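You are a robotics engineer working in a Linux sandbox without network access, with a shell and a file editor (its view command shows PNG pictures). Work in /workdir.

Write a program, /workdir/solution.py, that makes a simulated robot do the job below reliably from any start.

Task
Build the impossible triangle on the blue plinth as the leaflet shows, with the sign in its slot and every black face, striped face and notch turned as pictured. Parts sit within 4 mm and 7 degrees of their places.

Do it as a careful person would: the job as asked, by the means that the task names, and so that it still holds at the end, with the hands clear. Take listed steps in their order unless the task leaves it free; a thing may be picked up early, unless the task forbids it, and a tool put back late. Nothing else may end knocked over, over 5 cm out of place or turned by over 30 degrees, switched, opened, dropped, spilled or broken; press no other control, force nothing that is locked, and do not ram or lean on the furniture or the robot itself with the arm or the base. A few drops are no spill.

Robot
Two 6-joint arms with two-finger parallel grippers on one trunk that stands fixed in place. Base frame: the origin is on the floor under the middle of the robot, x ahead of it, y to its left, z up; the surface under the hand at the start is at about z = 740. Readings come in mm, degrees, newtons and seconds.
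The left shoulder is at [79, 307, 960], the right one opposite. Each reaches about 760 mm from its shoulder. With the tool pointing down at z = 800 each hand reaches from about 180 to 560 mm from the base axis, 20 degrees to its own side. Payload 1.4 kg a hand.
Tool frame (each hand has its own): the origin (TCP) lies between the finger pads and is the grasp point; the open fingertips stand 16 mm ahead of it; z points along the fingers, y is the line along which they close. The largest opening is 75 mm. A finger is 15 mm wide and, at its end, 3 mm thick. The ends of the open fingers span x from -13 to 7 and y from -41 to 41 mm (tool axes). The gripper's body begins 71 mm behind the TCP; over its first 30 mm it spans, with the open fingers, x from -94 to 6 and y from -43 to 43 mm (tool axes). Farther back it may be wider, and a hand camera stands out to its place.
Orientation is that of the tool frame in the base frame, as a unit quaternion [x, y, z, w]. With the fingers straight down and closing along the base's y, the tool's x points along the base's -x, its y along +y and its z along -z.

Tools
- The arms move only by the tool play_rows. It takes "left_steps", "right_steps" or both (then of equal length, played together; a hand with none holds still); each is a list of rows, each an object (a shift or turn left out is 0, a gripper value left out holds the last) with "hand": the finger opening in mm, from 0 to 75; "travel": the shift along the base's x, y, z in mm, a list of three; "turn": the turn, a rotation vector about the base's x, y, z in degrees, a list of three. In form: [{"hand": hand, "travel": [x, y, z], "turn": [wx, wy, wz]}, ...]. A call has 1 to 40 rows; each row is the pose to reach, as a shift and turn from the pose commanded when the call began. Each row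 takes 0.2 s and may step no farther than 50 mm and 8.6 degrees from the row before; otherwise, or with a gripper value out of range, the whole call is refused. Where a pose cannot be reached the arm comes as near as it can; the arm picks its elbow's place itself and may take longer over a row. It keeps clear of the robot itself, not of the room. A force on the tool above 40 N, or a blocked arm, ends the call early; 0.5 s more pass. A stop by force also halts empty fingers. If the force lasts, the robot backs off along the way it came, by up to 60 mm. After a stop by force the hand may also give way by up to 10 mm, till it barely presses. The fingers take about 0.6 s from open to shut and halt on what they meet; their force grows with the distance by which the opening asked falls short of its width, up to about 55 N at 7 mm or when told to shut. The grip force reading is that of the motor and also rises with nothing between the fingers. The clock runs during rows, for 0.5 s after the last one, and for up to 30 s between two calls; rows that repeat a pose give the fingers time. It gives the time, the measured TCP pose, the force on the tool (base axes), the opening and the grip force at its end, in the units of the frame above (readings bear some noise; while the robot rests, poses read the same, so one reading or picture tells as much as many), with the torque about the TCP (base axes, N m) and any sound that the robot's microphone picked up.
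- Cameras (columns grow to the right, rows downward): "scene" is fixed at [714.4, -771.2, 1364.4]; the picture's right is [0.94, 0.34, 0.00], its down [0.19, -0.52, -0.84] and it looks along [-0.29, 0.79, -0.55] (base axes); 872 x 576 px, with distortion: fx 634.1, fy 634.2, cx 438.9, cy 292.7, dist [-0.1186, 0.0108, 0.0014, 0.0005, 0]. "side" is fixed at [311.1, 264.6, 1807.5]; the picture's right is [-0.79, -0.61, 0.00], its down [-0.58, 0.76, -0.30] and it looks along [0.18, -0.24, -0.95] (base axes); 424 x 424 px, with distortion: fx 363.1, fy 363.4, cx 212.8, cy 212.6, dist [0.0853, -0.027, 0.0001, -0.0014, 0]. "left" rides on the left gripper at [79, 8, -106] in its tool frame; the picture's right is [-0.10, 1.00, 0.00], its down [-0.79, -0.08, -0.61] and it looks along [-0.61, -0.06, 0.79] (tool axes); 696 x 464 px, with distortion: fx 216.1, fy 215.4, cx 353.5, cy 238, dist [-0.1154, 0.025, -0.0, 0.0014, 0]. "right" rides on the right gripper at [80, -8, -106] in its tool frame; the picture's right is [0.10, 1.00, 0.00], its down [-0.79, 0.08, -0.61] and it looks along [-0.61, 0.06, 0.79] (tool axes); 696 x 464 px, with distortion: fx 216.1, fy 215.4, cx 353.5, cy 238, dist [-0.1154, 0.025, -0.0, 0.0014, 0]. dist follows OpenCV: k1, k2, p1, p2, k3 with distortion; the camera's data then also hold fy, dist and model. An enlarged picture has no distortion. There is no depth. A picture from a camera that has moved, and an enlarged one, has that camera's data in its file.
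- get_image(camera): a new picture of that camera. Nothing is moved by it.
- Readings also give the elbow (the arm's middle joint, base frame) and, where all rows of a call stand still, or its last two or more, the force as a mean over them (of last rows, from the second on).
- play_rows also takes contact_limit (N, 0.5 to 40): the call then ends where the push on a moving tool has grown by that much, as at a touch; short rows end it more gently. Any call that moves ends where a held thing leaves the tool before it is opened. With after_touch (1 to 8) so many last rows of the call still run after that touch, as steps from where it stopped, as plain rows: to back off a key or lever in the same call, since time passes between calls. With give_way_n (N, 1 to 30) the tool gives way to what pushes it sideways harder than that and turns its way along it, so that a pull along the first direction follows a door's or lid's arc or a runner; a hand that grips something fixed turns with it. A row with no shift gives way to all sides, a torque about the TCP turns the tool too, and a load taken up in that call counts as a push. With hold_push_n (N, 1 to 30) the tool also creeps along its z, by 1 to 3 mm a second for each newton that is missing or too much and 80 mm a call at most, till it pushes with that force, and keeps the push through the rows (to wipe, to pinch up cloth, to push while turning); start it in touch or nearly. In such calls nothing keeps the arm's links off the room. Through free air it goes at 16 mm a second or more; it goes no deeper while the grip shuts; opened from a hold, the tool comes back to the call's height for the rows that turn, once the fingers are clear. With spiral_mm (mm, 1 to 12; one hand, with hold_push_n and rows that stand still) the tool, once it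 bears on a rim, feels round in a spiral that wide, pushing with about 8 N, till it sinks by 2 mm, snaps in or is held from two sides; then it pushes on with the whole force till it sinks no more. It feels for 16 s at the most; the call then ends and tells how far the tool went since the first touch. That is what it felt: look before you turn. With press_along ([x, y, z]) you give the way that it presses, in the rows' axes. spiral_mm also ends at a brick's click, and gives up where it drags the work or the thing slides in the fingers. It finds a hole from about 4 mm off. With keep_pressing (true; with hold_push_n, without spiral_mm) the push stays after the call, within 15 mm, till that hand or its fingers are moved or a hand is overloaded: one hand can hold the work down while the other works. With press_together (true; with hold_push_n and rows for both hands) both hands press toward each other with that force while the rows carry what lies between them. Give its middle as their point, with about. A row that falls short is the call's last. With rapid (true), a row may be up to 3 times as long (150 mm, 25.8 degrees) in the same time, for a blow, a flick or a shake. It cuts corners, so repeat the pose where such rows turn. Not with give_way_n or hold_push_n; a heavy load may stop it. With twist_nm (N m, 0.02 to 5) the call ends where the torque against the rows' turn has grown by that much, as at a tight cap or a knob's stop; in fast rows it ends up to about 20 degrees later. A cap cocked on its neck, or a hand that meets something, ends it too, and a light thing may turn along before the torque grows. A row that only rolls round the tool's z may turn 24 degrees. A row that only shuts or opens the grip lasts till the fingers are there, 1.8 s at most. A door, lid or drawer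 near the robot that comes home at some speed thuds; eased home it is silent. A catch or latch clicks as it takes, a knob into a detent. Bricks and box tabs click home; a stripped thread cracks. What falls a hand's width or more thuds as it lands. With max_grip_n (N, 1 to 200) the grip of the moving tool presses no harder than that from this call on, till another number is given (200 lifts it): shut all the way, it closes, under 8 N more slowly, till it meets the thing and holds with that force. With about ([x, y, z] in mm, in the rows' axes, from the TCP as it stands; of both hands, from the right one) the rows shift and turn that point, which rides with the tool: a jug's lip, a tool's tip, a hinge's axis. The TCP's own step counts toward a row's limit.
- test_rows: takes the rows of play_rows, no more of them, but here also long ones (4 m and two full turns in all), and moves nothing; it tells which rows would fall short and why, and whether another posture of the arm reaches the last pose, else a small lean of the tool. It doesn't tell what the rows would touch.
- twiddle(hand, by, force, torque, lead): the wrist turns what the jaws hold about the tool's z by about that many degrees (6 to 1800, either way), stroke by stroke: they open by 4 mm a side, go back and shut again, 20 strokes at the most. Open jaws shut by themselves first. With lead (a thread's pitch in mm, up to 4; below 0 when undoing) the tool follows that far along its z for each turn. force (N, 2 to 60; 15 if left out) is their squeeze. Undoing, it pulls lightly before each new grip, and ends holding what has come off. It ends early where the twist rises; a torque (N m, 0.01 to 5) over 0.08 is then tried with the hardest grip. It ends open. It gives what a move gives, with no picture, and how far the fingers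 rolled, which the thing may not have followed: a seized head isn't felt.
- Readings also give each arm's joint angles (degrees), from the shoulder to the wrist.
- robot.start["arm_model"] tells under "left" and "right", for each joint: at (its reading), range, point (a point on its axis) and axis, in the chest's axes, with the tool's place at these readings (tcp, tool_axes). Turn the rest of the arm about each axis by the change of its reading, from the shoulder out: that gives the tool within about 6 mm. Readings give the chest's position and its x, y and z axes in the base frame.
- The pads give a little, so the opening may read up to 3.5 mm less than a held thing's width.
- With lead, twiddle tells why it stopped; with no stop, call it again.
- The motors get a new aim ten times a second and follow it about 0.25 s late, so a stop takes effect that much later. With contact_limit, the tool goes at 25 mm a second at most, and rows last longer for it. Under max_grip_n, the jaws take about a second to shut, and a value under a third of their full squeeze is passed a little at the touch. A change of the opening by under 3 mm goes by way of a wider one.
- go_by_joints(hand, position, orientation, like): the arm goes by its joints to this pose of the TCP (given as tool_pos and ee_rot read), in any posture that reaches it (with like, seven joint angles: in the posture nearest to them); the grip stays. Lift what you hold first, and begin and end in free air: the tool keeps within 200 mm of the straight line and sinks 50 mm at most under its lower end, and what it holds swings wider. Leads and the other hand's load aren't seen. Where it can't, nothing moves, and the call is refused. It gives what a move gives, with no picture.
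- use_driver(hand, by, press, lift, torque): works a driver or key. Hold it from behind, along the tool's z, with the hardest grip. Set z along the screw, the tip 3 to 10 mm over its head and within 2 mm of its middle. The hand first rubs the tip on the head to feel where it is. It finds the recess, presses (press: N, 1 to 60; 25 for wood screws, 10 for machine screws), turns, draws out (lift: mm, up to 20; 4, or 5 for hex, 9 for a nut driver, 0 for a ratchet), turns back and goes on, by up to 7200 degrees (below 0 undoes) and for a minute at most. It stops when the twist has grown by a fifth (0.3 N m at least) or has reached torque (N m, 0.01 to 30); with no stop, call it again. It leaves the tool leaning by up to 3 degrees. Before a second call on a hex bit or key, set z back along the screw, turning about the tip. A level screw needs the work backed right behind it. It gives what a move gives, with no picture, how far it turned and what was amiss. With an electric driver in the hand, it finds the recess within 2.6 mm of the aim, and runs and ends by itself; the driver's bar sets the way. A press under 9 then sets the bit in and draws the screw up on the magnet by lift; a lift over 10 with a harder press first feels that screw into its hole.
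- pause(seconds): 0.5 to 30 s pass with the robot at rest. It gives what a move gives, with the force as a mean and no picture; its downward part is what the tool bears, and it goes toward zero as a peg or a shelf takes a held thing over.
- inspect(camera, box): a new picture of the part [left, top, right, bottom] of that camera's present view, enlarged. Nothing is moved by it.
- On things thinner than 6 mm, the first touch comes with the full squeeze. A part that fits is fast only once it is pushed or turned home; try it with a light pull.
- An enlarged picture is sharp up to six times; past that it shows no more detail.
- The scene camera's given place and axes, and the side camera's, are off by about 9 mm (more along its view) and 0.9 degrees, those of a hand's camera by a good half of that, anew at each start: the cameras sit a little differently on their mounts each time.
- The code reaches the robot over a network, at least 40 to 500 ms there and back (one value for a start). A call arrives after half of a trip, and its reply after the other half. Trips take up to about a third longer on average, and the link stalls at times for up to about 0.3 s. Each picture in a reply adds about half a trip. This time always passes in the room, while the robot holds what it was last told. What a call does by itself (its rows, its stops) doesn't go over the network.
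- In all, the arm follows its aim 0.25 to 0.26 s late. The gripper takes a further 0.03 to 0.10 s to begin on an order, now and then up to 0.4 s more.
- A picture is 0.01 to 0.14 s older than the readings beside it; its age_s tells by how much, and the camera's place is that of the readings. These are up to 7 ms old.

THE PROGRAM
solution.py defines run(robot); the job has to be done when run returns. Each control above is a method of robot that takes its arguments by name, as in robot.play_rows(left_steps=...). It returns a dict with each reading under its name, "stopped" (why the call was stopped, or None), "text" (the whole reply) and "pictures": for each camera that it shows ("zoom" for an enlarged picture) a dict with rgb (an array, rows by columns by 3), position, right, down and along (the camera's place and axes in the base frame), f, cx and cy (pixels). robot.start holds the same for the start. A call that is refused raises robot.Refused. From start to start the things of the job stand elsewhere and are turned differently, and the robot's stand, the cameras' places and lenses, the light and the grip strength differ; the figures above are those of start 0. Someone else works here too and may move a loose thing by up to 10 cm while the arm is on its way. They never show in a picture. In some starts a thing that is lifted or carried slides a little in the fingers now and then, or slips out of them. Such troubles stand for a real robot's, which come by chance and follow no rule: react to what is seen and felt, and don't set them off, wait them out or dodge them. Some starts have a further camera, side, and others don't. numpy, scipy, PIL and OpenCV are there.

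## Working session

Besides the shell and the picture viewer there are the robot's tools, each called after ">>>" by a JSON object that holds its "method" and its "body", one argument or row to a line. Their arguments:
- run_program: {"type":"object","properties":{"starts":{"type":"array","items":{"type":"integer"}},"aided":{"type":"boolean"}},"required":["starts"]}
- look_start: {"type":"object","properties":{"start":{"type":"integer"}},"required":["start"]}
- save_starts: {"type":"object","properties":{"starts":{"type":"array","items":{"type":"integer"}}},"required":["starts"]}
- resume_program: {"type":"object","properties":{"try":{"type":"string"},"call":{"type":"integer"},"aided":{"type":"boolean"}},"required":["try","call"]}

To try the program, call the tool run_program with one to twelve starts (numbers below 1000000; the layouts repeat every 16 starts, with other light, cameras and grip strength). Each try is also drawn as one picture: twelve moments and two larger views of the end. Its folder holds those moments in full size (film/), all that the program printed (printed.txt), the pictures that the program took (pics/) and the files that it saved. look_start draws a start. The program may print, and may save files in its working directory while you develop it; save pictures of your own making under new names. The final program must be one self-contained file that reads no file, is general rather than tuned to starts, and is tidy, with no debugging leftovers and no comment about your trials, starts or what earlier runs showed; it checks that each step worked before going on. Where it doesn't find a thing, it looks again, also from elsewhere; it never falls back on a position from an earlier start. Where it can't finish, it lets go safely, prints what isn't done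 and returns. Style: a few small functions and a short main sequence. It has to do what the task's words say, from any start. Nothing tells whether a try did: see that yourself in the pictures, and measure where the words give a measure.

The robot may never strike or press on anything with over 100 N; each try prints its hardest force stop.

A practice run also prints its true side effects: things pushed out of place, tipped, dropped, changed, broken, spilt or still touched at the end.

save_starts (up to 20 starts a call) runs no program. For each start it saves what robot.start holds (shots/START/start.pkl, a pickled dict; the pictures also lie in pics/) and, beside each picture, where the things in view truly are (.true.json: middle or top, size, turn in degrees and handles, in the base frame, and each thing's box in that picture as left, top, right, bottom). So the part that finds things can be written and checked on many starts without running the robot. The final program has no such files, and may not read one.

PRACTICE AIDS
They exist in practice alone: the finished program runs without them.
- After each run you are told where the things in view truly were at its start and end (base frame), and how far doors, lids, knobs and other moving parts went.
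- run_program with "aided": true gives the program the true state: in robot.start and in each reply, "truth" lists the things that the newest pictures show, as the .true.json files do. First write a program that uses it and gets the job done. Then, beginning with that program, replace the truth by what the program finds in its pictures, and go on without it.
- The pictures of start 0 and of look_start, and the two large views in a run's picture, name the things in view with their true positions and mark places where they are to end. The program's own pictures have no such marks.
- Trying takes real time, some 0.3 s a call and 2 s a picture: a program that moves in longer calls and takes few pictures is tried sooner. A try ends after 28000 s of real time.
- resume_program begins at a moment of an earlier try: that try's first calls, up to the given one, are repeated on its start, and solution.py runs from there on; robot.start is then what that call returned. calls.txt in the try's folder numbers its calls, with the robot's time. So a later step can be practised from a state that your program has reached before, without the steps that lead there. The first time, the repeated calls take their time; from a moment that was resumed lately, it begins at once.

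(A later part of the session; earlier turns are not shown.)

View /workdir/view/a.png

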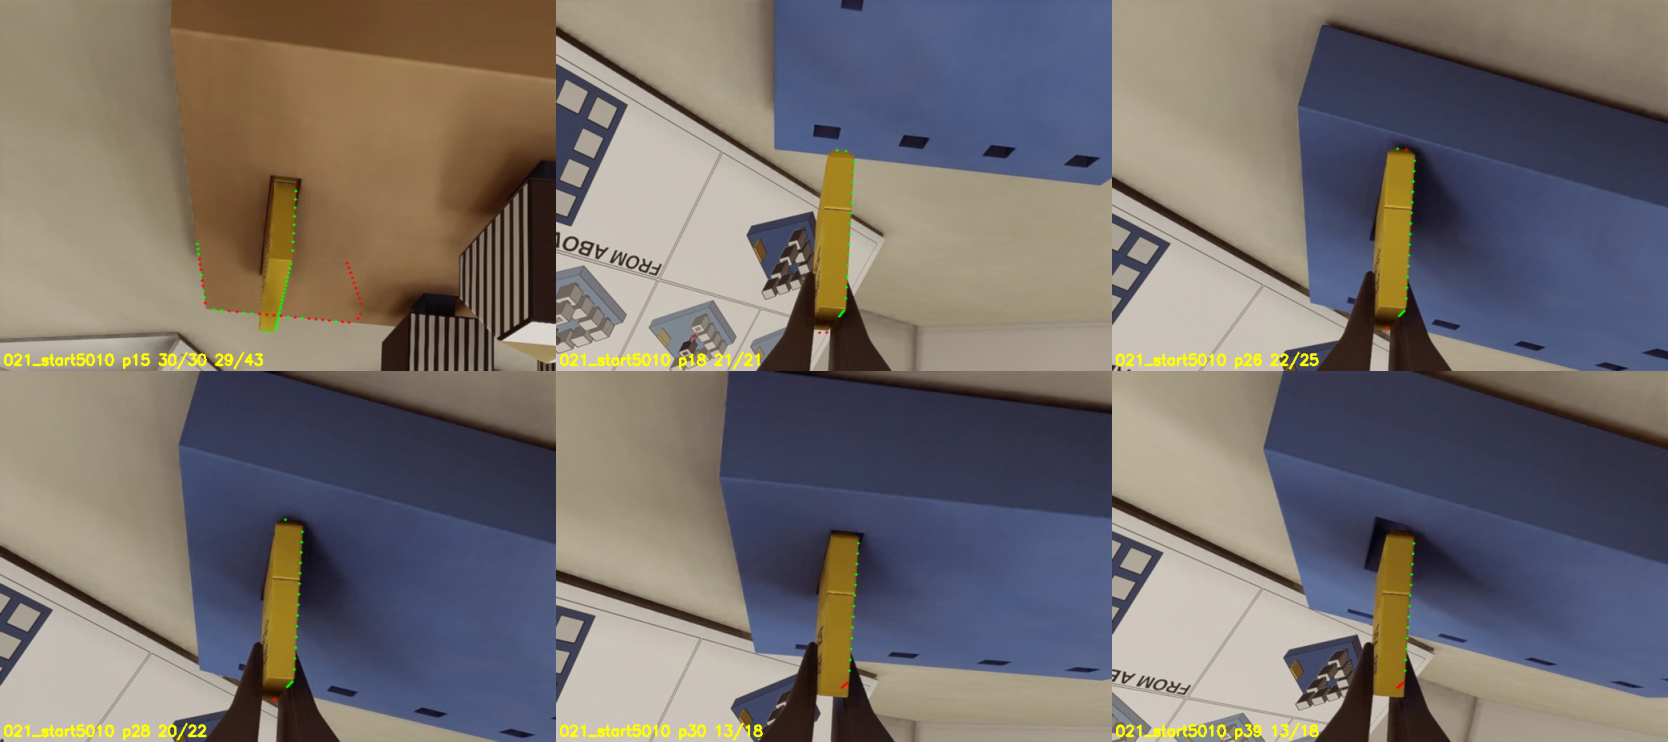

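```bash
cd /workdir && ls && ls src dev && wc -l src/* && cat src/10_geometry.py src/20_shapes.py src/30_vision.py
```

```text
dev
pics
runs
shots
solution.py
src
start0
view
dev:
L
M
base.py
base2.py
bias.pkl
build.sh
cams.py
collect.py
crop.py
draw.py
feas.py
fing.py
grip.py
hooks.py
kin.py
kin0.py
leaf.py
meas.py
mock.py
mont.py
ratio.py
reach.py
seated.py
sep.py
show.py
stiff.py
sub.py
surv.py
sysid.py
t1.py
tab.py
x.py

src:
10_geometry.py
20_shapes.py
30_vision.py
35_things.py
38_search.py
40_kin.py
50_arm.py
60_plan.py
70_skills.py
80_bench.py
90_main.py
   87 src/10_geometry.py
  131 src/20_shapes.py
  170 src/30_vision.py
   57 src/35_things.py
   39 src/38_search.py
   62 src/40_kin.py
  135 src/50_arm.py
   70 src/60_plan.py
  155 src/70_skills.py
   99 src/80_bench.py
   90 src/90_main.py
 1095 total
"""Builds the impossible triangle on the blue plinth. Lengths are in mm, angles in degrees."""
import collections
import functools
import itertools

import cv2
import numpy as np
from numpy.linalg import inv, norm
from scipy.optimize import linear_sum_assignment
from scipy.spatial import ConvexHull
from scipy.spatial.transform import Rotation

X, Y, Z = np.eye(3)


class Trouble(Exception):
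    """A step did not work."""


# ---------------------------------------------------------------- poses and solids

def pose(position=(0, 0, 0), turn=(0, 0, 0)):
    """The 4 x 4 pose, or a stack of them, with this position and rotation vector."""
    position, turn = np.broadcast_arrays(np.asarray(position, float), np.asarray(turn, float))
    result = np.tile(np.eye(4), position.shape[:-1] + (1, 1))
    result[..., :3, :3] = Rotation.from_rotvec(np.radians(turn)).as_matrix()
    result[..., :3, 3] = position
    return result


def moved(frame, points):
    return points @ np.swapaxes(frame[..., :3, :3], -1, -2) + frame[..., None, :3, 3]


def gap(start, goal):
    """The shift and turn, in the outer axes, that lead from one pose to another."""
    turn = Rotation.from_matrix(goal[..., :3, :3] @ np.swapaxes(start[..., :3, :3], -1, -2))
    return np.concatenate([goal[..., :3, 3] - start[..., :3, 3], turn.as_rotvec(degrees=True)], -1)


def nudged(frame, step):
    result = pose(turn=step[..., 3:]) @ frame
    result[..., :3, 3] = frame[..., :3, 3] + step[..., :3]
    return result


def raised(frame, height):
    return pose(height * Z) @ frame


def within(step, shift, turn):
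    return norm(step[:3]) < shift and norm(step[3:]) < turn


class Solid:
    """A convex body: its bounding planes and points along its edges."""

    def __init__(self, corners):
        hull = ConvexHull(corners)
        self.planes = np.unique(hull.equations.round(5), axis=0)
        self.corners = hull.points[hull.vertices]
        touching = np.abs(self.corners @ self.planes[:, :3].T + self.planes[:, 3]) < 0.01
        ends = [self.corners[[i, j]] for i, j in itertools.combinations(range(len(self.corners)), 2)
                if (touching[i] & touching[j]).sum() > 1]
        self.points = np.vstack([np.linspace(a, b, int(norm(b - a) / 8) + 2) for a, b in ends])

    def heights(self, points):
        return points @ self.planes[:, :3].T + self.planes[:, 3]

    def hides(self, eye, points, margin):
        near, far = self.heights(eye) - margin, self.heights(points) - margin
        crossing = near / np.where(near == far, 1e-9, near - far)
        enter = np.where(near > 0, crossing, 0).max(-1)
        leave = np.where(far > 0, crossing, 1).min(-1)
        return (enter < leave) & ~((near > 0) & (far > 0)).any(-1)


def box_corners(centre, size):
    return np.array(list(itertools.product((-.5, .5), repeat=3))) * size + centre


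def clearance(frames, body, obstacles):
    """How near a body of solids comes to other solids, at each pose of a stack."""
    theirs = moved(inv(frames), np.vstack([moved(at, solid.points) for solid, at in obstacles]))
    mine = moved(frames, np.vstack([moved(at, solid.corners) for solid, at in body]))
    return np.min([solid.heights(moved(inv(at), points)).max(-1).min(-1)
                   for solids, points in ((body, theirs), (obstacles, mine)) for solid, at in solids], 0)
# ---------------------------------------------------------------- what the kit and the hand look like
# A mark is a point on an edge that shows in pictures. Its rows are: the point, the way along the
# edge, the way across it, a normal that has to face the eye, a normal that has to face away (or
# zero), and the mix of red, green and blue that rises across it. The way across is as long as the
# free room to the next such edge.

POINT, ALONG, ACROSS, FRONT, BACK, TINT = range(6)
LIGHTER = np.array([.3, .4, .3])
LESS_BLUE = np.array([.9, 0, -.6])
LESS_BROWN = np.array([-.7, 0, 1.])
LESS_YELLOW = np.array([-.5, -.4, .9])

BOARD_HEIGHT = 24
BOARD_SIDE = 22
HOLE_DEPTH = 14
PLAY = .8
CUBE = np.array([32., 32, 32])
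PEG = np.array([12., 12, 26])
SIGN = np.array([50., 6, 36])
PRINT_BORDER = .8


def edge(start, end, across, front, tint, back=(0, 0, 0), spacing=4., room=50.):
    start, end = np.asarray(start, float), np.asarray(end, float)
    length = norm(end - start)
    count = max(1, round(length / spacing))
    return np.array([[start + (end - start) * (i + 1) / (count + 1), (end - start) / length,
                      across / norm(across) * room, front, back, tint] for i in range(count)])


def outline(centre, size, normal, tint, rim=0, spacing=4.):
    """Marks round a rectangle; rim is 1 for its edges against the background, -1 for the others."""
    u, v = (axis * size / 2 for axis in (X, Y, Z) if axis @ normal == 0)
    return np.vstack([edge(centre + a - b, centre + a + b, a, normal, tint, rim * a / norm(a), spacing)
                      for a, b in ((u, v), (-u, v), (v, u), (-v, u))])


def silhouette(centre, size, tint, spacing=4.):
    return np.vstack([outline(centre + n * size / 2, size, n, tint, 1, spacing) for n in (X, Y, Z, -X, -Y, -Z)])


def cube_marks():
    stripes = [edge((x + side * .85, 16 * face, -18), (x + side * .85, 16 * face, 18), side * X, face * Y,
                    LIGHTER, spacing=12, room=3.7)
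               for x in 3.72 * np.arange(-3.5, 4) for side in (-1, 1) for face in (-1, 1)]
    peg = silhouette(-29 * Z, PEG, LESS_BLUE, 3)
    return np.vstack(stripes + [silhouette(0 * Z, CUBE, LIGHTER), peg[peg[:, POINT, 2] < -17], TOP_FACE])


def notched_marks():
    marks = cube_marks()
    uncut = marks[:, POINT, 2] < marks[:, POINT, 0] + 11
    rim = np.array([(4, 15, 16), (4, -4, 16), (-8, -4, 16), (4, -16, 16)])
    return np.vstack([marks[uncut]] + [edge(a, b, np.cross(b - a, Z), Z, -Z, spacing=2) for a, b in zip(rim, rim[1:])])


class Kind:
    """A kind of loose part. It is gripped round `grip`, and its plug ends `foot` under its origin."""

    def __init__(self, name, solids, marks, turns=(0, 180), grip=(0, 0, 4), body=CUBE, plug=PEG, foot=42):
        self.name, self.marks, self.grip = name, marks, grip
        self.body, self.plug, self.foot = body, plug, foot
        self.solids = [Solid(corners) for corners in solids]
        self.symmetries, self.yaws = pose(turn=np.outer(turns, Z)), range(0, 360 // len(turns), 90)

    def width(self, heading):
        return self.body[0 if heading % 180 else 1]

    def seated(self, x, y, z=0, yaw=0):
        """Its pose in the hole whose mouth is at x, y, z."""
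        return pose((x, y, z + self.foot - HOLE_DEPTH), yaw * Z)


TOP_FACE = outline(16 * Z, CUBE - 2 * PRINT_BORDER, Z, -LIGHTER)
BLOCK, STEM = box_corners(0, CUBE), box_corners(-29 * Z, PEG)
CUT_BLOCK = [c for c in BLOCK if c[2] < c[0] + 12] + [(x, y, x + 12) for x in (-16, 4) for y in (-16, 16)]
SOME_CUBE = Kind("cube", [BLOCK, STEM], TOP_FACE)
PLAIN = Kind("plain cube", [BLOCK, STEM], cube_marks())
SOCKET = Kind("socket cube", [BLOCK, STEM], np.vstack([cube_marks(), outline(16 * Z, PEG + PLAY, Z, Z, spacing=2.5)]))
NOTCHED = Kind("notched cube", [CUT_BLOCK + [(-8, -4, 16), (-16, 4, 8)], STEM], notched_marks(),
               turns=(0,), grip=(0, 0, 0))
TITLE = Kind("sign", [box_corners(0, SIGN)], silhouette(0 * Z, SIGN, LESS_YELLOW, 2.5),
             grip=(0, 0, 19), body=SIGN, plug=SIGN, foot=18)

Step = collections.namedtuple("Step", "kind seat")
STEPS = [Step(kind, kind.seated(*place)) for kind, *place in (
    (TITLE, 48, 66), (SOCKET, 66, -66), (PLAIN, -66, -66), (PLAIN, -66, 66), (PLAIN, -66, 22), (PLAIN, -66, -22),
    (PLAIN, -22, -66), (PLAIN, 22, -66), (SOCKET, 66, -66, 44), (NOTCHED, 66, -66, 88))]


class Pattern:
    """A kind of board; its origin is the middle of its top."""

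    def __init__(self, name, size, tint, play, holes, slots=()):
        self.name, self.tint, self.holes = name, tint, holes
        self.size = np.array([*size, BOARD_SIDE])
        middle = -BOARD_SIDE / 2 * Z
        self.solids = [Solid(box_corners(middle, self.size))]
        mouths = [outline(np.array([x, y, 0]), plug + play, Z, LIGHTER, spacing=3.5)
                  for plug, places in ((PEG, holes), (SIGN, slots)) for x, y in places]
        self.marks = np.vstack(mouths + [silhouette(middle, self.size, tint, 6),
                                         outline(0 * Z, self.size, Z, -LIGHTER, -1, 9)])


PLINTH = Pattern("plinth", (184, 184), LESS_BLUE, PLAY,
                 [(-66, y) for y in (-66, -22, 22, 66)] + [(x, -66) for x in (-22, 22, 66)], [(48, 66)])
HOLDER = Pattern("holder", (124, 190), LESS_BROWN, 2, [(x, y) for y in (-68, 2) for x in (-35, 35)])
HOLDER_SEATS = [[(PLAIN, 35, 69), (TITLE, 0, 69)]] + [[(kind, x, y) for kind in (PLAIN, SOCKET, NOTCHED)]
                                                      for x, y in HOLDER.holes]

# A finger, level by level from its tip: z, least x, and y of its inside and outside from the pad.
FINGER = np.array([(16, -5, 0, 3), (-13, -29, .5, 7.5), (-34, -50, 1, 16), (-54, -96, 2, 26), (-68, -96, 2, 26)])
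FINGER_BACK = 7.5
FINGERS = {side: [Solid([(x, side * y, z) for z, least, *ys in FINGER[i:i + 2] for x in (least, FINGER_BACK) for y in ys])
                  for i in range(len(FINGER) - 1)] for side in (-1, 1)}
FINGER_OUTLINE = np.array([(-36.6, .9, -23.6), (-5.9, -.4, 12.8), (5.4, .2, 15.6),
                           (6.9, 2.3, 14.3), (7.5, 6.8, -13.6), (8.5, 16.5, -39)])
PALM = [Solid(box_corners((-45, 0, -79), (102, 88, 26))), Solid(box_corners((-54, 0, -135), (76, 58, 90)))]
CAMERA_BODY = Solid(moved(pose((86, 0, -116), -37.5 * Y), box_corners(0, (24, 40, 20))))


def hand_solids(opening, frame=np.eye(4)):
    """The hand's solids, without its camera, each with its pose."""
    fingers = [(solid, frame @ pose(side * opening / 2 * Y)) for side in FINGERS for solid in FINGERS[side]]
    return fingers + [(solid, frame) for solid in PALM]


def finger_marks(opening):
    lines = {side: (FINGER_OUTLINE + opening / 2 * Y) * (1, side, 1) for side in (-1, 1)}
    return np.vstack([edge(a, b, across, X - Z, LIGHTER, spacing=2) for side, line in lines.items()
                      for a, b, across in zip(line, line[1:], (-side * Y, -side * Y, Z, side * Y, side * Y))])
# ---------------------------------------------------------------- fitting shapes to pictures

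Fit = collections.namedtuple("Fit", "pose found shown")
Fit.share = property(lambda fit: fit.found / max(fit.shown, 1))
Fit.score = property(lambda fit: 2 * fit.found - fit.shown)
RANDOM = np.random.default_rng(0)


def camera_pose(picture):
    axes = np.array([picture["right"], picture["down"], picture["along"]])
    return pose(picture["position"], Rotation.from_matrix(axes.T).as_rotvec(degrees=True))


class View:
    """A picture, with the pose that its camera is taken to have."""

    def __init__(self, picture, camera):
        self.rgb = cv2.GaussianBlur(np.asarray(picture["rgb"], np.float32), (0, 0), .6)
        self.size = np.array(self.rgb.shape[1::-1])
        self.focal = np.array([picture["f"], picture.get("fy", picture["f"])])
        self.centre = np.array([picture["cx"], picture["cy"]])
        self.dist = np.array(picture.get("dist", np.zeros(5)), float)
        self.move_to(camera)

    def move_to(self, camera):
        self.eye, self.axes = camera[:3, 3], camera[:3, :3].T

    def pixels(self, points):
        local = (points - self.eye) @ self.axes.T
        flat = np.clip(local[..., :2] / np.maximum(local[..., 2:], 1), -9, 9)
        square = (flat ** 2).sum(-1, keepdims=True)
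        return flat * (1 + self.dist[0] * square + self.dist[1] * square ** 2) * self.focal + self.centre

    def contains(self, pixels):
        return ((pixels > 3) & (pixels < self.size - 4)).all(-1)

    def colours(self, pixels):
        table = pixels.reshape(len(pixels), -1, 2).astype(np.float32)
        found = cv2.remap(self.rgb, table, None, cv2.INTER_CUBIC, borderMode=cv2.BORDER_REPLICATE)
        return found.reshape(pixels.shape[:-1] + (3,))


class Camera:
    """A fixed camera."""

    def __init__(self, robot, name):
        self.robot, self.name, self.lens = robot, name, robot.start["pictures"][name]

    def call(self, control, **arguments):
        try:
            return getattr(self.robot, control)(**arguments)
        except self.robot.Refused as refusal:
            raise Trouble(refusal) from refusal

    def place(self, picture=None):
        return camera_pose(picture or self.lens)

    def view(self, box=None):
        if box is None:
            picture = self.call("get_image", camera=self.name)["pictures"][self.name]
        else:
            height, width = np.shape(self.lens["rgb"])[:2]
            box = np.clip(box, [0, 0, 30, 30], [width - 30, height - 30, width, height]).round().astype(int).tolist()
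            picture = self.call("inspect", camera=self.name, box=box)["pictures"]["zoom"]
        return View(picture, self.place(picture))

    def close_up(self, frame, size):
        """An enlarged view of a box of this size round a pose."""
        pixels = View(self.lens, self.place()).pixels(moved(frame, box_corners(0, size)))
        return self.view([*pixels.min(0), *pixels.max(0)])


def placed(marks, frame):
    result = marks.copy()
    result[:, :TINT] = marks[:, :TINT] @ frame[:3, :3].T
    result[:, POINT] += frame[:3, 3]
    return result


def hidden(eye, points, solids, margin):
    result = np.zeros(len(points), bool)
    for solid, frame in solids:
        local = moved(inv(frame), np.vstack([eye, points]))
        result |= solid.hides(local[0], local[1:], margin)
    return result


def in_sight(view, marks, own, frame, others):
    """The marks that the camera sees of a thing at this pose, past its own and other solids."""
    eye = moved(inv(frame), view.eye[None])[0]
    rays = eye - marks[:, POINT]
    rays /= norm(rays, axis=1, keepdims=True)
    marks = marks[((rays * marks[:, FRONT]).sum(1) > .1) & ((rays * marks[:, BACK]).sum(1) < .03)]
    points = moved(frame, marks[:, POINT])
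    return marks[view.contains(view.pixels(points)) & ~hidden(eye, marks[:, POINT], own, -.2)
                 & ~hidden(view.eye, points, others, .7)]


def edge_axes(view, marks):
    """Each placed mark's pixel, its ways along and across the edge there, and its room in pixels."""
    pixels = view.pixels(marks[:, POINT])
    along = view.pixels(marks[:, POINT] + marks[:, ALONG]) - pixels
    along /= norm(along, axis=1, keepdims=True) + 1e-9
    across = along[:, ::-1] * (1, -1)
    room = ((view.pixels(marks[:, POINT] + marks[:, ACROSS] / 100) - pixels) * across).sum(1) * 100
    return pixels, along, across * np.sign(room)[:, None], np.abs(room)


def edge_offsets(view, marks, radius):
    """How far across each placed mark its edge lies in the picture, how clear it is, and which way."""
    pixels, along, across, room = edge_axes(view, marks)
    steps = np.arange(-radius - 1.5, radius + 1.6, .5)
    lines = pixels[:, None] + steps[:, None] * across[:, None]
    colours = np.mean([view.colours(lines + k * along[:, None]) for k in (-1.5, 0, 1.5)], 0)
    level = (colours * marks[:, None, TINT]).sum(-1)
    rise = level[:, 4:] - level[:, :-4]
    before, peak, after = rise[:, :-2], rise[:, 1:-1], rise[:, 2:]
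    clarity = np.clip(peak / (colours[:, 3:-3].mean(-1) + 25) * 8 - .4, 0, 1) * (peak >= before) * (peak > after)
    clarity *= (peak > .3 * peak.max(1, keepdims=True)) * (room > 2 * radius)[:, None]
    best = np.arange(len(marks)), (clarity * (1.5 - np.abs(steps[3:-3]) / radius)).argmax(1)
    fine = (after - before)[best] / np.maximum((2 * peak - before - after)[best], 1e-6) / 4
    return steps[3:-3][best[1]] + np.clip(fine, -.25, .25), clarity[best], across


def rough_fit(view, marks, frames, pivot, spread, reach):
    """Breeds poses from the given ones, till the colours differ most across the marks."""
    marks = marks[norm(marks[:, ACROSS], axis=1) > 10]
    marks = marks[RANDOM.permutation(len(marks))[:130]]
    for scale in .68 ** np.arange(7):
        frames = frames[RANDOM.integers(len(frames), size=max(len(frames), 260))]
        steps = RANDOM.normal(size=(len(frames), 6)) * spread * scale
        frames = pose(pivot + steps[:, :3], steps[:, 3:]) @ pose(-pivot) @ frames
        way = marks[:, ACROSS] / 50 * reach * scale * RANDOM.uniform(.5, 1.5, (len(marks), 1))
        inner, outer = (view.colours(view.pixels(moved(frames, marks[:, POINT] + k * way))) for k in (-1, 1))
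        rise = ((outer - inner) * marks[:, TINT]).sum(-1) / ((outer + inner).mean(-1) + 50)
        frames = frames[np.argsort(-np.clip(rise * 6, -.3, 1).sum(1))[:16]]
    return frames[0]


def fine_fit(view, marks, own, frame, others, spread, radii=(10, 6, 3, 2, 2)):
    """Lays the marks on their edges; spread tells how far from the given pose the thing may be."""
    expected = frame
    for index, radius in enumerate(radii):
        if index in (0, len(radii) - 2):
            shown = in_sight(view, marks, own, frame, others)
        if len(shown) < 8:
            return Fit(expected, 0, len(shown))
        offsets, clarity, across = edge_offsets(view, placed(shown, frame), radius)
        trials = view.pixels(moved(nudged(frame, np.eye(7, 6, -1) * .01), shown[:, POINT]))
        rates = ((trials[1:] - trials[0]) * across).sum(-1).T * 100
        left = offsets
        for scale in radius * np.array([.7, .5, .3, .2]):
            weight = clarity / (1 + (left / scale) ** 2) ** 2 / (radius / 2) ** 2
            step = np.linalg.solve(rates.T * weight @ rates + np.diag(spread ** -2.),
                                   rates.T @ (weight * offsets) + gap(frame, expected) / spread ** 2)
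            left = offsets - rates @ step
        frame = nudged(frame, step)
    usable = edge_axes(view, placed(shown, frame))[3] > 2 * radii[-1]
    return Fit(frame, int(((clarity > .2) & (np.abs(left) < 1.2)).sum()), int(usable.sum()))


def best_fit(view, marks, own, frame, others, spread, pivot=None, reach=8, rounds=4):
    """Fits a shape near a pose, and searches round that pose while the fit is poor."""
    best = fine_fit(view, marks, own, frame, others, 2 * spread)
    shown = in_sight(view, marks, own, frame, others)
    for scale, enough in ((1, .8), (1.6, .7), (2.2, .65), (2.8, .6))[:rounds]:
        if best.share < enough and len(shown) > 15:
            guess = rough_fit(view, shown, frame[None], frame[:3, 3] if pivot is None else pivot, spread * scale, reach)
            best = max(best, fine_fit(view, marks, own, guess, others, 2 * spread), key=lambda fit: fit.score)
    return best
```

```bash
cd /workdir && cat src/35_things.py src/38_search.py src/50_arm.py
```

```text
# ---------------------------------------------------------------- the things on the table

TABLE = 740
BOARD_TOP = TABLE + BOARD_HEIGHT
PLANAR = [0, 1, 5]


def levelled(frame, over_board):
    """The pose of a board that lies flat on the table, from that of something with a known pose over it."""
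    turn = frame @ inv(over_board)
    level = pose(turn=np.degrees(np.arctan2(turn[1, 0] - turn[0, 1], turn[0, 0] + turn[1, 1])) * Z)
    return pose((*(frame - level @ over_board)[:2, 3], BOARD_TOP)) @ level


class Part:
    """A loose part, with its pose on the board or in the hand that has it."""

    def __init__(self, kind, owner, local):
        self.kind, self.owner, self.local = kind, owner, local
        self.origin, self.grasp = (owner, local), None
        owner.parts.append(self)

    @property
    def pose(self):
        return self.owner.pose @ self.local

    def solids(self, frame=None):
        return [(solid, self.pose if frame is None else frame) for solid in self.kind.solids]

    def pass_to(self, owner, local):
        self.owner.parts.remove(self)
        self.owner, self.local = owner, local
        owner.parts.append(self)

    def fit(self, view, others, spread, turn=0):
        pivot = (self.owner.pose @ (self.local[:, 3] * [1, 1, 0, 1]))[:3]
        return best_fit(view, self.kind.marks, self.solids(np.eye(4)), self.pose @ pose(turn=turn * Z), others,
                        np.repeat(spread, 3), pivot, reach=4)


class Board:
    """The plinth or a holder, with the parts that stand in it."""

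    def __init__(self, pattern):
        self.pattern, self.pose, self.home, self.parts = pattern, None, None, []

    def solids(self, frame=None, without=None):
        frame = self.pose if frame is None else frame
        return [(self.pattern.solids[0], frame)] + [solid for part in self.parts if part is not without
                                                    for solid in part.solids(frame @ part.local)]

    def parts_at(self, seat):
        return [part for part in self.parts if norm(gap(part.local, seat)[:3]) < 20]

    def marks(self, without=None):
        firm = [part for part in self.parts if part is not without and part.local[2, 3] < part.kind.foot]
        return np.vstack([self.pattern.marks] + [placed(part.kind.marks[::2], part.local) for part in firm])
# ---------------------------------------------------------------- searching

def coloured_spots(view, pattern):
    """The places on the table that have a board's colour, the likeliest first."""
    grid = np.stack(np.meshgrid(np.arange(150, 780, 8), np.arange(-600, 600, 8), BOARD_TOP), -1)[:, :, 0]
    pixels = view.pixels(grid)
    colours, seen = view.colours(pixels), view.contains(pixels)
    if not seen.any():
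        return []
    colours /= np.percentile(colours[seen], 65, axis=0) + 1
    hue = (colours[..., 2] - colours[..., 0]) / (colours.sum(-1) + .5) * np.sign(pattern.tint[0])
    share = cv2.GaussianBlur(np.float32(seen & (hue > .08)), (0, 0), 9, borderType=cv2.BORDER_CONSTANT)
    peaks = (share == cv2.dilate(share, np.ones((25, 25)))) & (share > .1)
    return grid[peaks][np.argsort(-share[peaks])][:4]


def fit_any_turn(view, board, spot, others):
    """Fits a board that lies near a spot, however it is turned."""
    marks, own, fits = board.marks(), board.solids(np.eye(4)), []
    for frame in pose(spot, np.outer(np.arange(0, 360, 30), Z)):
        shown = in_sight(view, marks, own, frame, others)
        if len(shown) > 40:
            frame = rough_fit(view, shown, frame[None], spot, np.array([20, 20, 0, 0, 0, 12]), 16)
            fits.append(fine_fit(view, marks, own, frame, others, np.repeat([20., 4], 3), (14, 10, 6, 3, 2, 2)))
    best = max(fits, key=lambda fit: fit.score, default=Fit(pose(spot), 0, 0))
    twins = best.pose @ pose(turn=np.outer(np.arange(0, 360, 90), Z))
    return max((best_fit(view, marks, own, twin, others, np.repeat([4., 1.5], 3)) for twin in twins), key=lambda fit: fit.score)


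def identify(view, board, choices, others):
    """The kind and pose of the part that stands on a board, out of some kinds with their places; or None."""
    guesses = [(kind, kind.seated(x, y, 0, yaw)) for kind, x, y in choices for yaw in kind.yaws]
    frame, foot = board.pose, moved(board.pose, np.array([[*choices[0][1:], 0]]))[0]
    for fit in (functools.partial(best_fit, pivot=foot, reach=4, rounds=1), functools.partial(fine_fit, radii=(3, 2, 2))):
        fits = [fit(view, kind.marks, [(solid, np.eye(4)) for solid in kind.solids], frame @ local, others,
                    np.repeat([.7, 3], 3)) for kind, local in guesses]
        best = int(np.argmax([fit.score for fit in fits]))
        frame = fits[best].pose @ inv(guesses[best][1])
    return guesses[best] if fits[best].score > 12 else None
TRAVEL_HEIGHT = TABLE + 200
AHEAD = np.array([-1.02, -1.05, 1.02, .3])
MOST_BIAS = np.array([25, 25, 9])
STIFFNESS = np.array([80, 80, 80, 10, 10, 10]) * 1000 * np.radians(1) ** 2
SHAKE = np.array([.7, 1.2, .8, 1.1, 1.1, 1.1])


class Arm(Camera):
    """An arm with its hand and camera. Its pose is the reading, put right by what the camera saw."""

    def __init__(self, robot, name):
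        super().__init__(robot, name)
        self.chain, self.parts, self.bias, self.lag = Chain(robot.start, name), [], np.zeros(6), np.zeros(6)
        self.shoulder = self.chain.points[0]
        self.take(robot.start)
        self.aim, self.opening, self.travelled, self.parked = self.read, 75, True, False
        self.given_mount = self.mount = inv(self.read) @ camera_pose(self.lens)

    @property
    def pose(self):
        return nudged(self.read, self.bias)

    def take(self, reply):
        turn = Rotation.from_quat(reply[self.name + "_ee_rot"]).as_rotvec(degrees=True)
        self.read = pose(reply[self.name + "_tool_pos"], turn)
        self.width = reply[self.name + "_gripper_width"]

    def solids(self):
        return hand_solids(self.width, self.pose) + [solid for part in self.parts for solid in part.solids()]

    def spare(self, tools):
        return self.chain.spare(nudged(np.array(tools), -self.bias))

    def play(self, aims):
        """Commands these poses, one a row."""
        for first in range(0, len(aims), 40):
            some = np.array(aims[first:first + 40])
            rows = [{"travel": step[:3].tolist(), "turn": step[3:].tolist(), "hand": float(self.opening)}
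                    for step in gap(self.aim, some)]
            reply = self.call("play_rows", **{self.name + "_steps": rows})
            self.take(reply)
            stopped = reply["stopped"] or any("out of reach" in key for key in reply) and "out of reach"
            self.aim = self.read if stopped else some[-1]
            if stopped:
                raise Trouble(f"the {self.name} arm was stopped: {stopped}")

    def grip(self, opening):
        self.opening = opening
        self.play([self.aim] * 3)

    def path(self, goals, pace, rows=1, forces=0):
        """The commands that lead straight through these poses, with these forces (N) at the held part's foot."""
        angles = self.chain.solve(nudged(np.array(goals), self.lag - self.bias))[0]
        tools, rates = self.chain.forward(angles)
        foot = sum((moved(part.local, -part.kind.foot * Z[None])[0] for part in self.parts), np.zeros(3))
        forces = np.broadcast_to(forces, (len(goals), 3))
        loads = np.hstack([forces, np.radians(np.cross(tools[:, :3, :3] @ foot, forces))])
        aims = [self.aim]
        for aim in self.chain.forward(self.chain.bent(angles + (loads[:, None] @ rates)[:, 0] / STIFFNESS))[0]:
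            way = gap(aims[-1], aim)
            count = max(rows, int(max(norm(way[:3]), 5.5 * norm(way[3:])) / pace) + 1)
            aims += list(nudged(aims[-1], np.linspace(way / count, way, count)))
        return aims[1:]

    def glide(self, goals, pace=20):
        aims = self.path(goals, pace)
        self.play(aims + aims[-1:])

    def push(self, goals, forces=0, rows=4, fade=2, shake=.6):
        """Aims at these poses while shaking the joints a little, so that their friction lets go."""
        aims = self.path(goals, 10, rows, forces)
        angles = self.chain.solve(np.array(aims + aims[-1:] * fade))[0]
        wiggles = SHAKE * list(itertools.product((-1, 1), repeat=6))
        wiggle = wiggles[norm(wiggles @ self.chain.forward(angles)[1][-1].T * [1, 1, 1, 2, 2, 2], axis=1).argmin()]
        left = np.arange(len(angles))[::-1]
        angles += np.outer(np.clip((left - 1) / fade, 0, 1) * (-1) ** left * shake, wiggle)
        self.play(self.chain.forward(angles)[0])

    def ease(self, goal):
        """Goes through free air to within a millimetre or two, and notes how far it trails its command."""
        self.push([goal], rows=2, fade=7, shake=1.)
        lag = gap(self.read, self.aim)
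        if min(norm(lag[:3]), norm((lag - self.lag)[:3])) > 14:
            raise Trouble(f"something is in the way of the {self.name} hand")
        self.lag += .7 * (lag - self.lag)

    def travel(self, goal):
        """Goes up, across by the joints, and gently down to a pose."""
        ends = np.array([self.pose, goal])
        ends[:, 2, 3] = np.maximum(ends[:, 2, 3], TRAVEL_HEIGHT)
        start, end = self.chain.solve(nudged(ends, -self.bias))[0]
        shares = (1 - np.cos(np.linspace(0, np.pi, int(np.abs(end - start).max() / 8) + 4))) / 2
        across = nudged(self.chain.forward(start + np.outer(shares, end - start))[0], self.bias)
        self.travelled, self.parked = True, False
        aims = self.path([*across, *nudged(ends[1], np.linspace(0, gap(ends[1], goal), 6)[1:])], 40)
        self.play(aims + aims[-1:] * 3)
        self.lag += .5 * (gap(self.read, self.aim) - self.lag)

    def park(self):
        """Goes to its own side, from where its camera overlooks the table."""
        if not self.parked:
            x, y, _ = self.shoulder
            self.travel(leaning(0, 20, (x + 230, 1.3 * y, TRAVEL_HEIGHT + 60)))
            self.parked = True

    def place(self, picture=None):
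        if picture:
            self.read = camera_pose(picture) @ inv(self.given_mount)
        return self.pose @ self.mount

    def view_ahead(self):
        return self.view(AHEAD * self.lens["f"] + 2 * [self.lens["cx"], self.lens["cy"]])

    def calibrate(self):
        """Finds from the fingers in its picture where the camera truly sits on the hand."""
        view = self.view_ahead()
        fit = best_fit(view, finger_marks(self.width), [], self.pose, [], np.repeat([6, .4], 3), view.eye, 5)
        if fit.share < .5:
            raise Trouble(f"the {self.name} camera does not show the fingers")
        self.mount = inv(fit.pose) @ self.place()

    def look(self, board, gripped=None):
        """Finds a board in a new picture. It lies level, which tells the hand's true height and lean."""
        view = self.view_ahead()
        fit = best_fit(view, board.marks(gripped), board.solids(np.eye(4)), board.pose, self.solids(),
                       np.repeat([6, 2.5], 3), view.eye, 12)
        if fit.share < .55 or fit.found < 40:
            raise Trouble(f"the {board.pattern.name} is not where it was")
        over_board = inv(fit.pose) @ self.pose
        bias = gap(self.read, board.pose @ over_board)
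        bias[PLANAR] = np.clip(bias[PLANAR], -MOST_BIAS, MOST_BIAS) if self.travelled else self.bias[PLANAR]
        board.pose = levelled(nudged(self.read, bias), over_board)
        self.bias, self.travelled = gap(self.read, board.pose @ over_board), False
        view.move_to(self.place())
        return view
```

```bash
cd /workdir && cat src/60_plan.py src/70_skills.py
```

```text
# ---------------------------------------------------------------- choosing a grasp

Grasp = collections.namedtuple("Grasp", "choice arm part hold width")
HEADINGS = np.arange(0, 360, 90)
LEANS = np.arange(0, 51, 5)
SPARE_OPENING = 18
AWKWARD, UNUSABLE = -20, -100


def ease_of(arm, tools, opening, obstacles):
    """Rates tool poses by the reach and the room that they leave."""
    spare = arm.spare([*tools, *raised(tools, 55)]).reshape(2, -1).min(0)
    room = np.zeros(len(tools))
    if (spare > 4).any():
        room[spare > 4] = clearance(tools[spare > 4], hand_solids(opening) + [(CAMERA_BODY, np.eye(4))], obstacles)
    return np.where(room > 1.5, -110 / np.clip(spare - 7, 2.5, 55) - 20 / np.clip(room, 1.5, 12), UNUSABLE)


def ratings(arms, kind, frames, obstacles):
    """Rates the holds on a part at the best of these poses, by arm, heading and lean."""
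    return np.max([[[ease_of(arm, frame @ leaning(heading, LEANS, kind.grip), kind.width(heading) + SPARE_OPENING, obstacles)
                     for heading in HEADINGS] for arm in arms] for frame in frames], 0) - np.abs(LEANS - 12) / 16


def picking_ratings(arms, part):
    if part.owner not in arms:
        return ratings(arms, part.kind, [part.pose], part.owner.solids(without=part))
    result = np.full((len(arms), len(HEADINGS), len(LEANS)), UNUSABLE)
    result[part.grasp.choice] = 0
    return result


def best_grasp(arms, part, merits):
    if merits.max() <= UNUSABLE:
        raise Trouble(f"no hand can bring the {part.kind.name} to its place")
    arm, heading, lean = choice = np.unravel_index(merits.argmax(), merits.shape)
    return Grasp(choice, arms[arm], part, leaning(HEADINGS[heading], LEANS[lean], part.kind.grip),
                 part.kind.width(HEADINGS[heading]))


def detours(arms, part, holders):
    """The free holes of the holders, each with the ratings of the holds on a part that stands there."""
    for holder, (x, y), yaw in itertools.product(holders, HOLDER.holes if part.kind.plug is PEG else [], part.kind.yaws):
        seat = part.kind.seated(x, y, 0, yaw)
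        if set(holder.parts_at(seat)) <= {part}:
            yield ratings(arms, part.kind, holder.pose @ seat @ part.kind.symmetries, holder.solids(without=part)), holder, seat


def placing_ratings(bench, step):
    """Rates the holds on a step's part in its seat, among the parts of the steps before."""
    plinth, (kind, seat) = bench.plinth, STEPS[step]
    built = [(solid, plinth.pose @ at) for other, at in STEPS[:step] for solid in other.solids]
    return ratings(bench.arms, kind, plinth.pose @ seat @ kind.symmetries, plinth.solids()[:1] + built)


def plan_move(bench, parts, todo):
    """The grasp on one of these parts that suits the next step and leaves good ones for the later steps;
    and where that part goes: to the plinth, or to a holder to be taken anew."""
    kind, seat = STEPS[todo[0]]
    placing = [placing_ratings(bench, step) for step in todo if STEPS[step].kind is kind][:len(parts)]
    picking = [picking_ratings(bench.arms, part) for part in parts]
    merits = np.array(placing)[:, None] + picking
    merits -= bench.troubles * RANDOM.uniform(0, 3, merits.shape[:-1] + (1,))
    best = linear_sum_assignment(merits.max((2, 3, 4)).clip(1.5 * AWKWARD), maximize=True)[1][0]
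    routes = [(merits[0, best], bench.plinth, seat)]
    if merits[0, best].max() < AWKWARD:
        routes += [(picking[best] + there + (there + placing[0]).max(), *hole)
                   for there, *hole in detours(bench.arms, parts[best], bench.holders)]
    merits, board, seat = max(routes, key=lambda route: route[0].max())
    return best_grasp(bench.arms, parts[best], merits), board, seat
# ---------------------------------------------------------------- picking and plugging

def measure(arm, part, others, spread=(1., 2.5), wrong_turns=()):
    """A part's pose on its board or in the hand, from an enlarged picture."""
    view = arm.close_up(part.pose @ pose(-8 * Z), (64, 64, 72))
    fit, *rivals = (part.fit(view, hand_solids(arm.width, arm.pose) + others, spread, turn) for turn in (0, *wrong_turns))
    if fit.share < .4 or any(rival.score > fit.score + 25 for rival in rivals):
        raise Trouble(f"the {part.kind.name} is not as it should be")
    return inv(part.owner.pose) @ fit.pose


def steer(arm, board, goal, tolerance):
    """Brings the hand by sight to a pose over a board."""
    for _ in range(4):
        if arm.spare([board.pose @ goal])[0] < -2 * tolerance:
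            raise Trouble(f"the {arm.name} arm does not reach far enough")
        arm.ease(board.pose @ goal)
        arm.look(board)
        miss = gap(arm.pose, board.pose @ goal) * [1, 1, .7, 1, 1, 1]
        if within(miss, tolerance, tolerance):
            return
    if not within(miss, 2 * tolerance, 2 * tolerance):
        raise Trouble(f"the {arm.name} hand does not get to its place")


def take_hold(grasp):
    """Brings the hand round a part and shuts it."""
    arm, part, board = grasp.arm, grasp.part, grasp.part.owner
    arm.opening = grasp.width + SPARE_OPENING
    arm.travel(raised(part.pose @ grasp.hold, 85))
    arm.look(board)
    steer(arm, board, raised(part.local @ grasp.hold, 48), 5)
    measure(arm, part, board.solids(without=part), wrong_turns=[90])
    steer(arm, board, part.local @ grasp.hold, 2.5)
    arm.grip(0)
    if abs(arm.width - grasp.width) > 3:
        raise Trouble(f"the fingers missed the {part.kind.name}")
    arm.look(board, part)


def pick(grasp):
    arm, part = grasp.arm, grasp.part
    take_hold(grasp)
    part.grasp = grasp
    part.pass_to(arm, inv(arm.pose) @ part.pose)
    arm.push([raised(arm.pose, height) for height in (25, 65)])


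def let_go(arm):
    crowded = arm.pose[2, 3] < BOARD_TOP + 50
    arm.grip(min(arm.width + SPARE_OPENING, 75) if crowded else 75)
    arm.glide([raised(arm.pose, 55)], 12)


def set_down(part, boards):
    """Lets a held part down onto a free spot of the table."""
    arm = part.owner
    spots = [(arm.shoulder[0] + x, arm.shoulder[1] + y, TABLE) for x in (200, 300) for y in range(-200, 201, 100)]
    spot = max(spots, key=lambda spot: min(norm(spot - board.pose[:3, 3]) for board in boards))
    lowest = min(moved(leaning(0, 0) @ part.local, solid.corners)[:, 2].min() for solid in part.kind.solids)
    arm.travel(leaning(0, 0, spot + (40 - lowest) * Z))
    arm.push([leaning(0, 0, spot - (lowest + 8) * Z)], rows=8)
    arm.parts.clear()
    let_go(arm)


class Plugging:
    """Dips a corner of the held plug into its hole, slides it to the hole's corner, rights it and presses."""

    def __init__(self, part, board, seat, towards):
        self.arm, self.part, self.board, self.signs = part.owner, part, board, np.append(towards, 1)
        self.mouth = seat @ pose((HOLE_DEPTH - part.kind.foot) * Z)
        self.below = board.parts_at(raised(self.mouth, -16))
        self.size = part.kind.plug[:2]
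        self.corner = np.append(towards * self.size / 2, 0)
        self.tilt = 18 / np.cbrt(self.size) + self.mouth[2, 3] / 25
        self.short = -.5 - self.size / 3.5

    def tool(self, offset, height, tilt):
        """The hand over the board, with the plug's corner so far from the hole's and with that share of the tilt."""
        towards = self.signs[:2]
        tipped = pose(self.corner + (*(towards * offset), height), np.cross(Z, (*(towards * self.tilt * tilt), 0)))
        return self.mouth @ tipped @ pose(self.part.kind.foot * Z - self.corner) @ inv(self.part.local)

    def push(self, *stages, **options):
        """Each stage has an offset, a height, a share of the tilt, and a force towards the corner and upwards."""
        forces = [(self.board.pose @ self.mouth)[:3, :3] @ (self.signs * stage[3]) for stage in stages]
        self.arm.push([self.board.pose @ self.tool(*stage[:3]) for stage in stages], forces, **options)

    def look(self):
        """How far the plug's leading edge is from the hole's corner, and how high its lowest corner stands."""
        view, mouth = self.arm.look(self.board), self.board.pose @ self.mouth
        self.part.local = measure(self.arm, self.part, self.board.solids(), [.3, .6])
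        for part in self.below:
            mouth = part.fit(view, self.arm.solids(), [.8, 3.5]).pose @ inv(part.pose) @ mouth
        local = inv(mouth) @ self.part.pose @ pose(-self.part.kind.foot * Z)
        *offset, height = (moved(local, self.corner[None])[0] - self.corner) * self.signs
        return offset - min(height, 0) * local[:2, 2] * self.signs[:2], height

    def land(self):
        steer(self.arm, self.board, self.tool(self.short, 52, 1), 6)
        self.part.local = measure(self.arm, self.part, self.board.solids(), [1., 2.])
        steer(self.arm, self.board, self.tool(self.short, 7, 1), 2.5)
        self.push((self.short, -1, 1, 0), (self.short, -1, 1, -2 * Z), rows=3, shake=.8)

    def slide(self):
        for turn in range(4):
            offset, height = self.look()
            there = offset > -self.size / 16 - .5 * turn - (height < -2.5)
            if (offset > 2.5 + self.size / 16).any() or (offset < -self.size).any() or turn == 3 and not there.all():
                return False
            if there.all() and height < -.5:
                return True
            self.push((0, -2, 1, (*np.where(there, .7, 1.5 + .4 * turn), -2.5 - (height > 0))), rows=5)
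        return False

    def press(self):
        self.push((0, -4, 1, (1.3, 1.3, -3)), (0, -10, -.1, (.7, .7, -4)), (0, -14, -.3, -6 * Z), (0, -14, .2, -6 * Z),
                  (0, -14, 0, -2 * Z), rows=3, fade=4)
        return self.look()[1] < -8


def plug_in(part, board, seat):
    arm, seats = part.owner, seat @ part.kind.symmetries
    seat = seats[arm.spare(board.pose @ seats @ inv(part.local)).argmax()]
    arm.travel(raised(board.pose @ seat @ inv(part.local), 90))
    part.local = measure(arm, part, [], [2., 4.])
    arm.look(board)
    ways = [Plugging(part, board, seat, np.array(towards)) for towards in itertools.product((-1, 1), repeat=2)]
    merits = ease_of(arm, board.pose @ [way.tool(0, 0, 1) for way in ways], arm.width, board.solids())
    for _ in range(4):
        way = ways[merits.argmax()]
        merits[merits.argmax()] -= 1
        way.land()
        if way.slide() and way.press():
            part.pass_to(board, seat)
            return let_go(arm)
        arm.push([raised(arm.pose, 45)])
    raise Trouble(f"the {part.kind.name} does not go in")


def drag(grasp, goal):
    """Slides a board by a part that stands in it."""
    arm, board = grasp.arm, grasp.part.owner
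    take_hold(grasp)
    hold, lead = inv(board.pose) @ arm.pose, np.zeros(6)
    for _ in range(4):
        arm.push([nudged(goal @ hold, lead)], -Z, rows=8, shake=.5)
        board.pose = levelled(arm.pose, hold)
        arm.look(board, grasp.part)
        if within(gap(board.pose, goal), 12, 12):
            break
        lead += np.clip(gap(board.pose @ hold, goal @ hold), -25, 25)
    arm.push([board.pose @ hold], -2 * Z, fade=6, shake=.8)
    let_go(arm)
```

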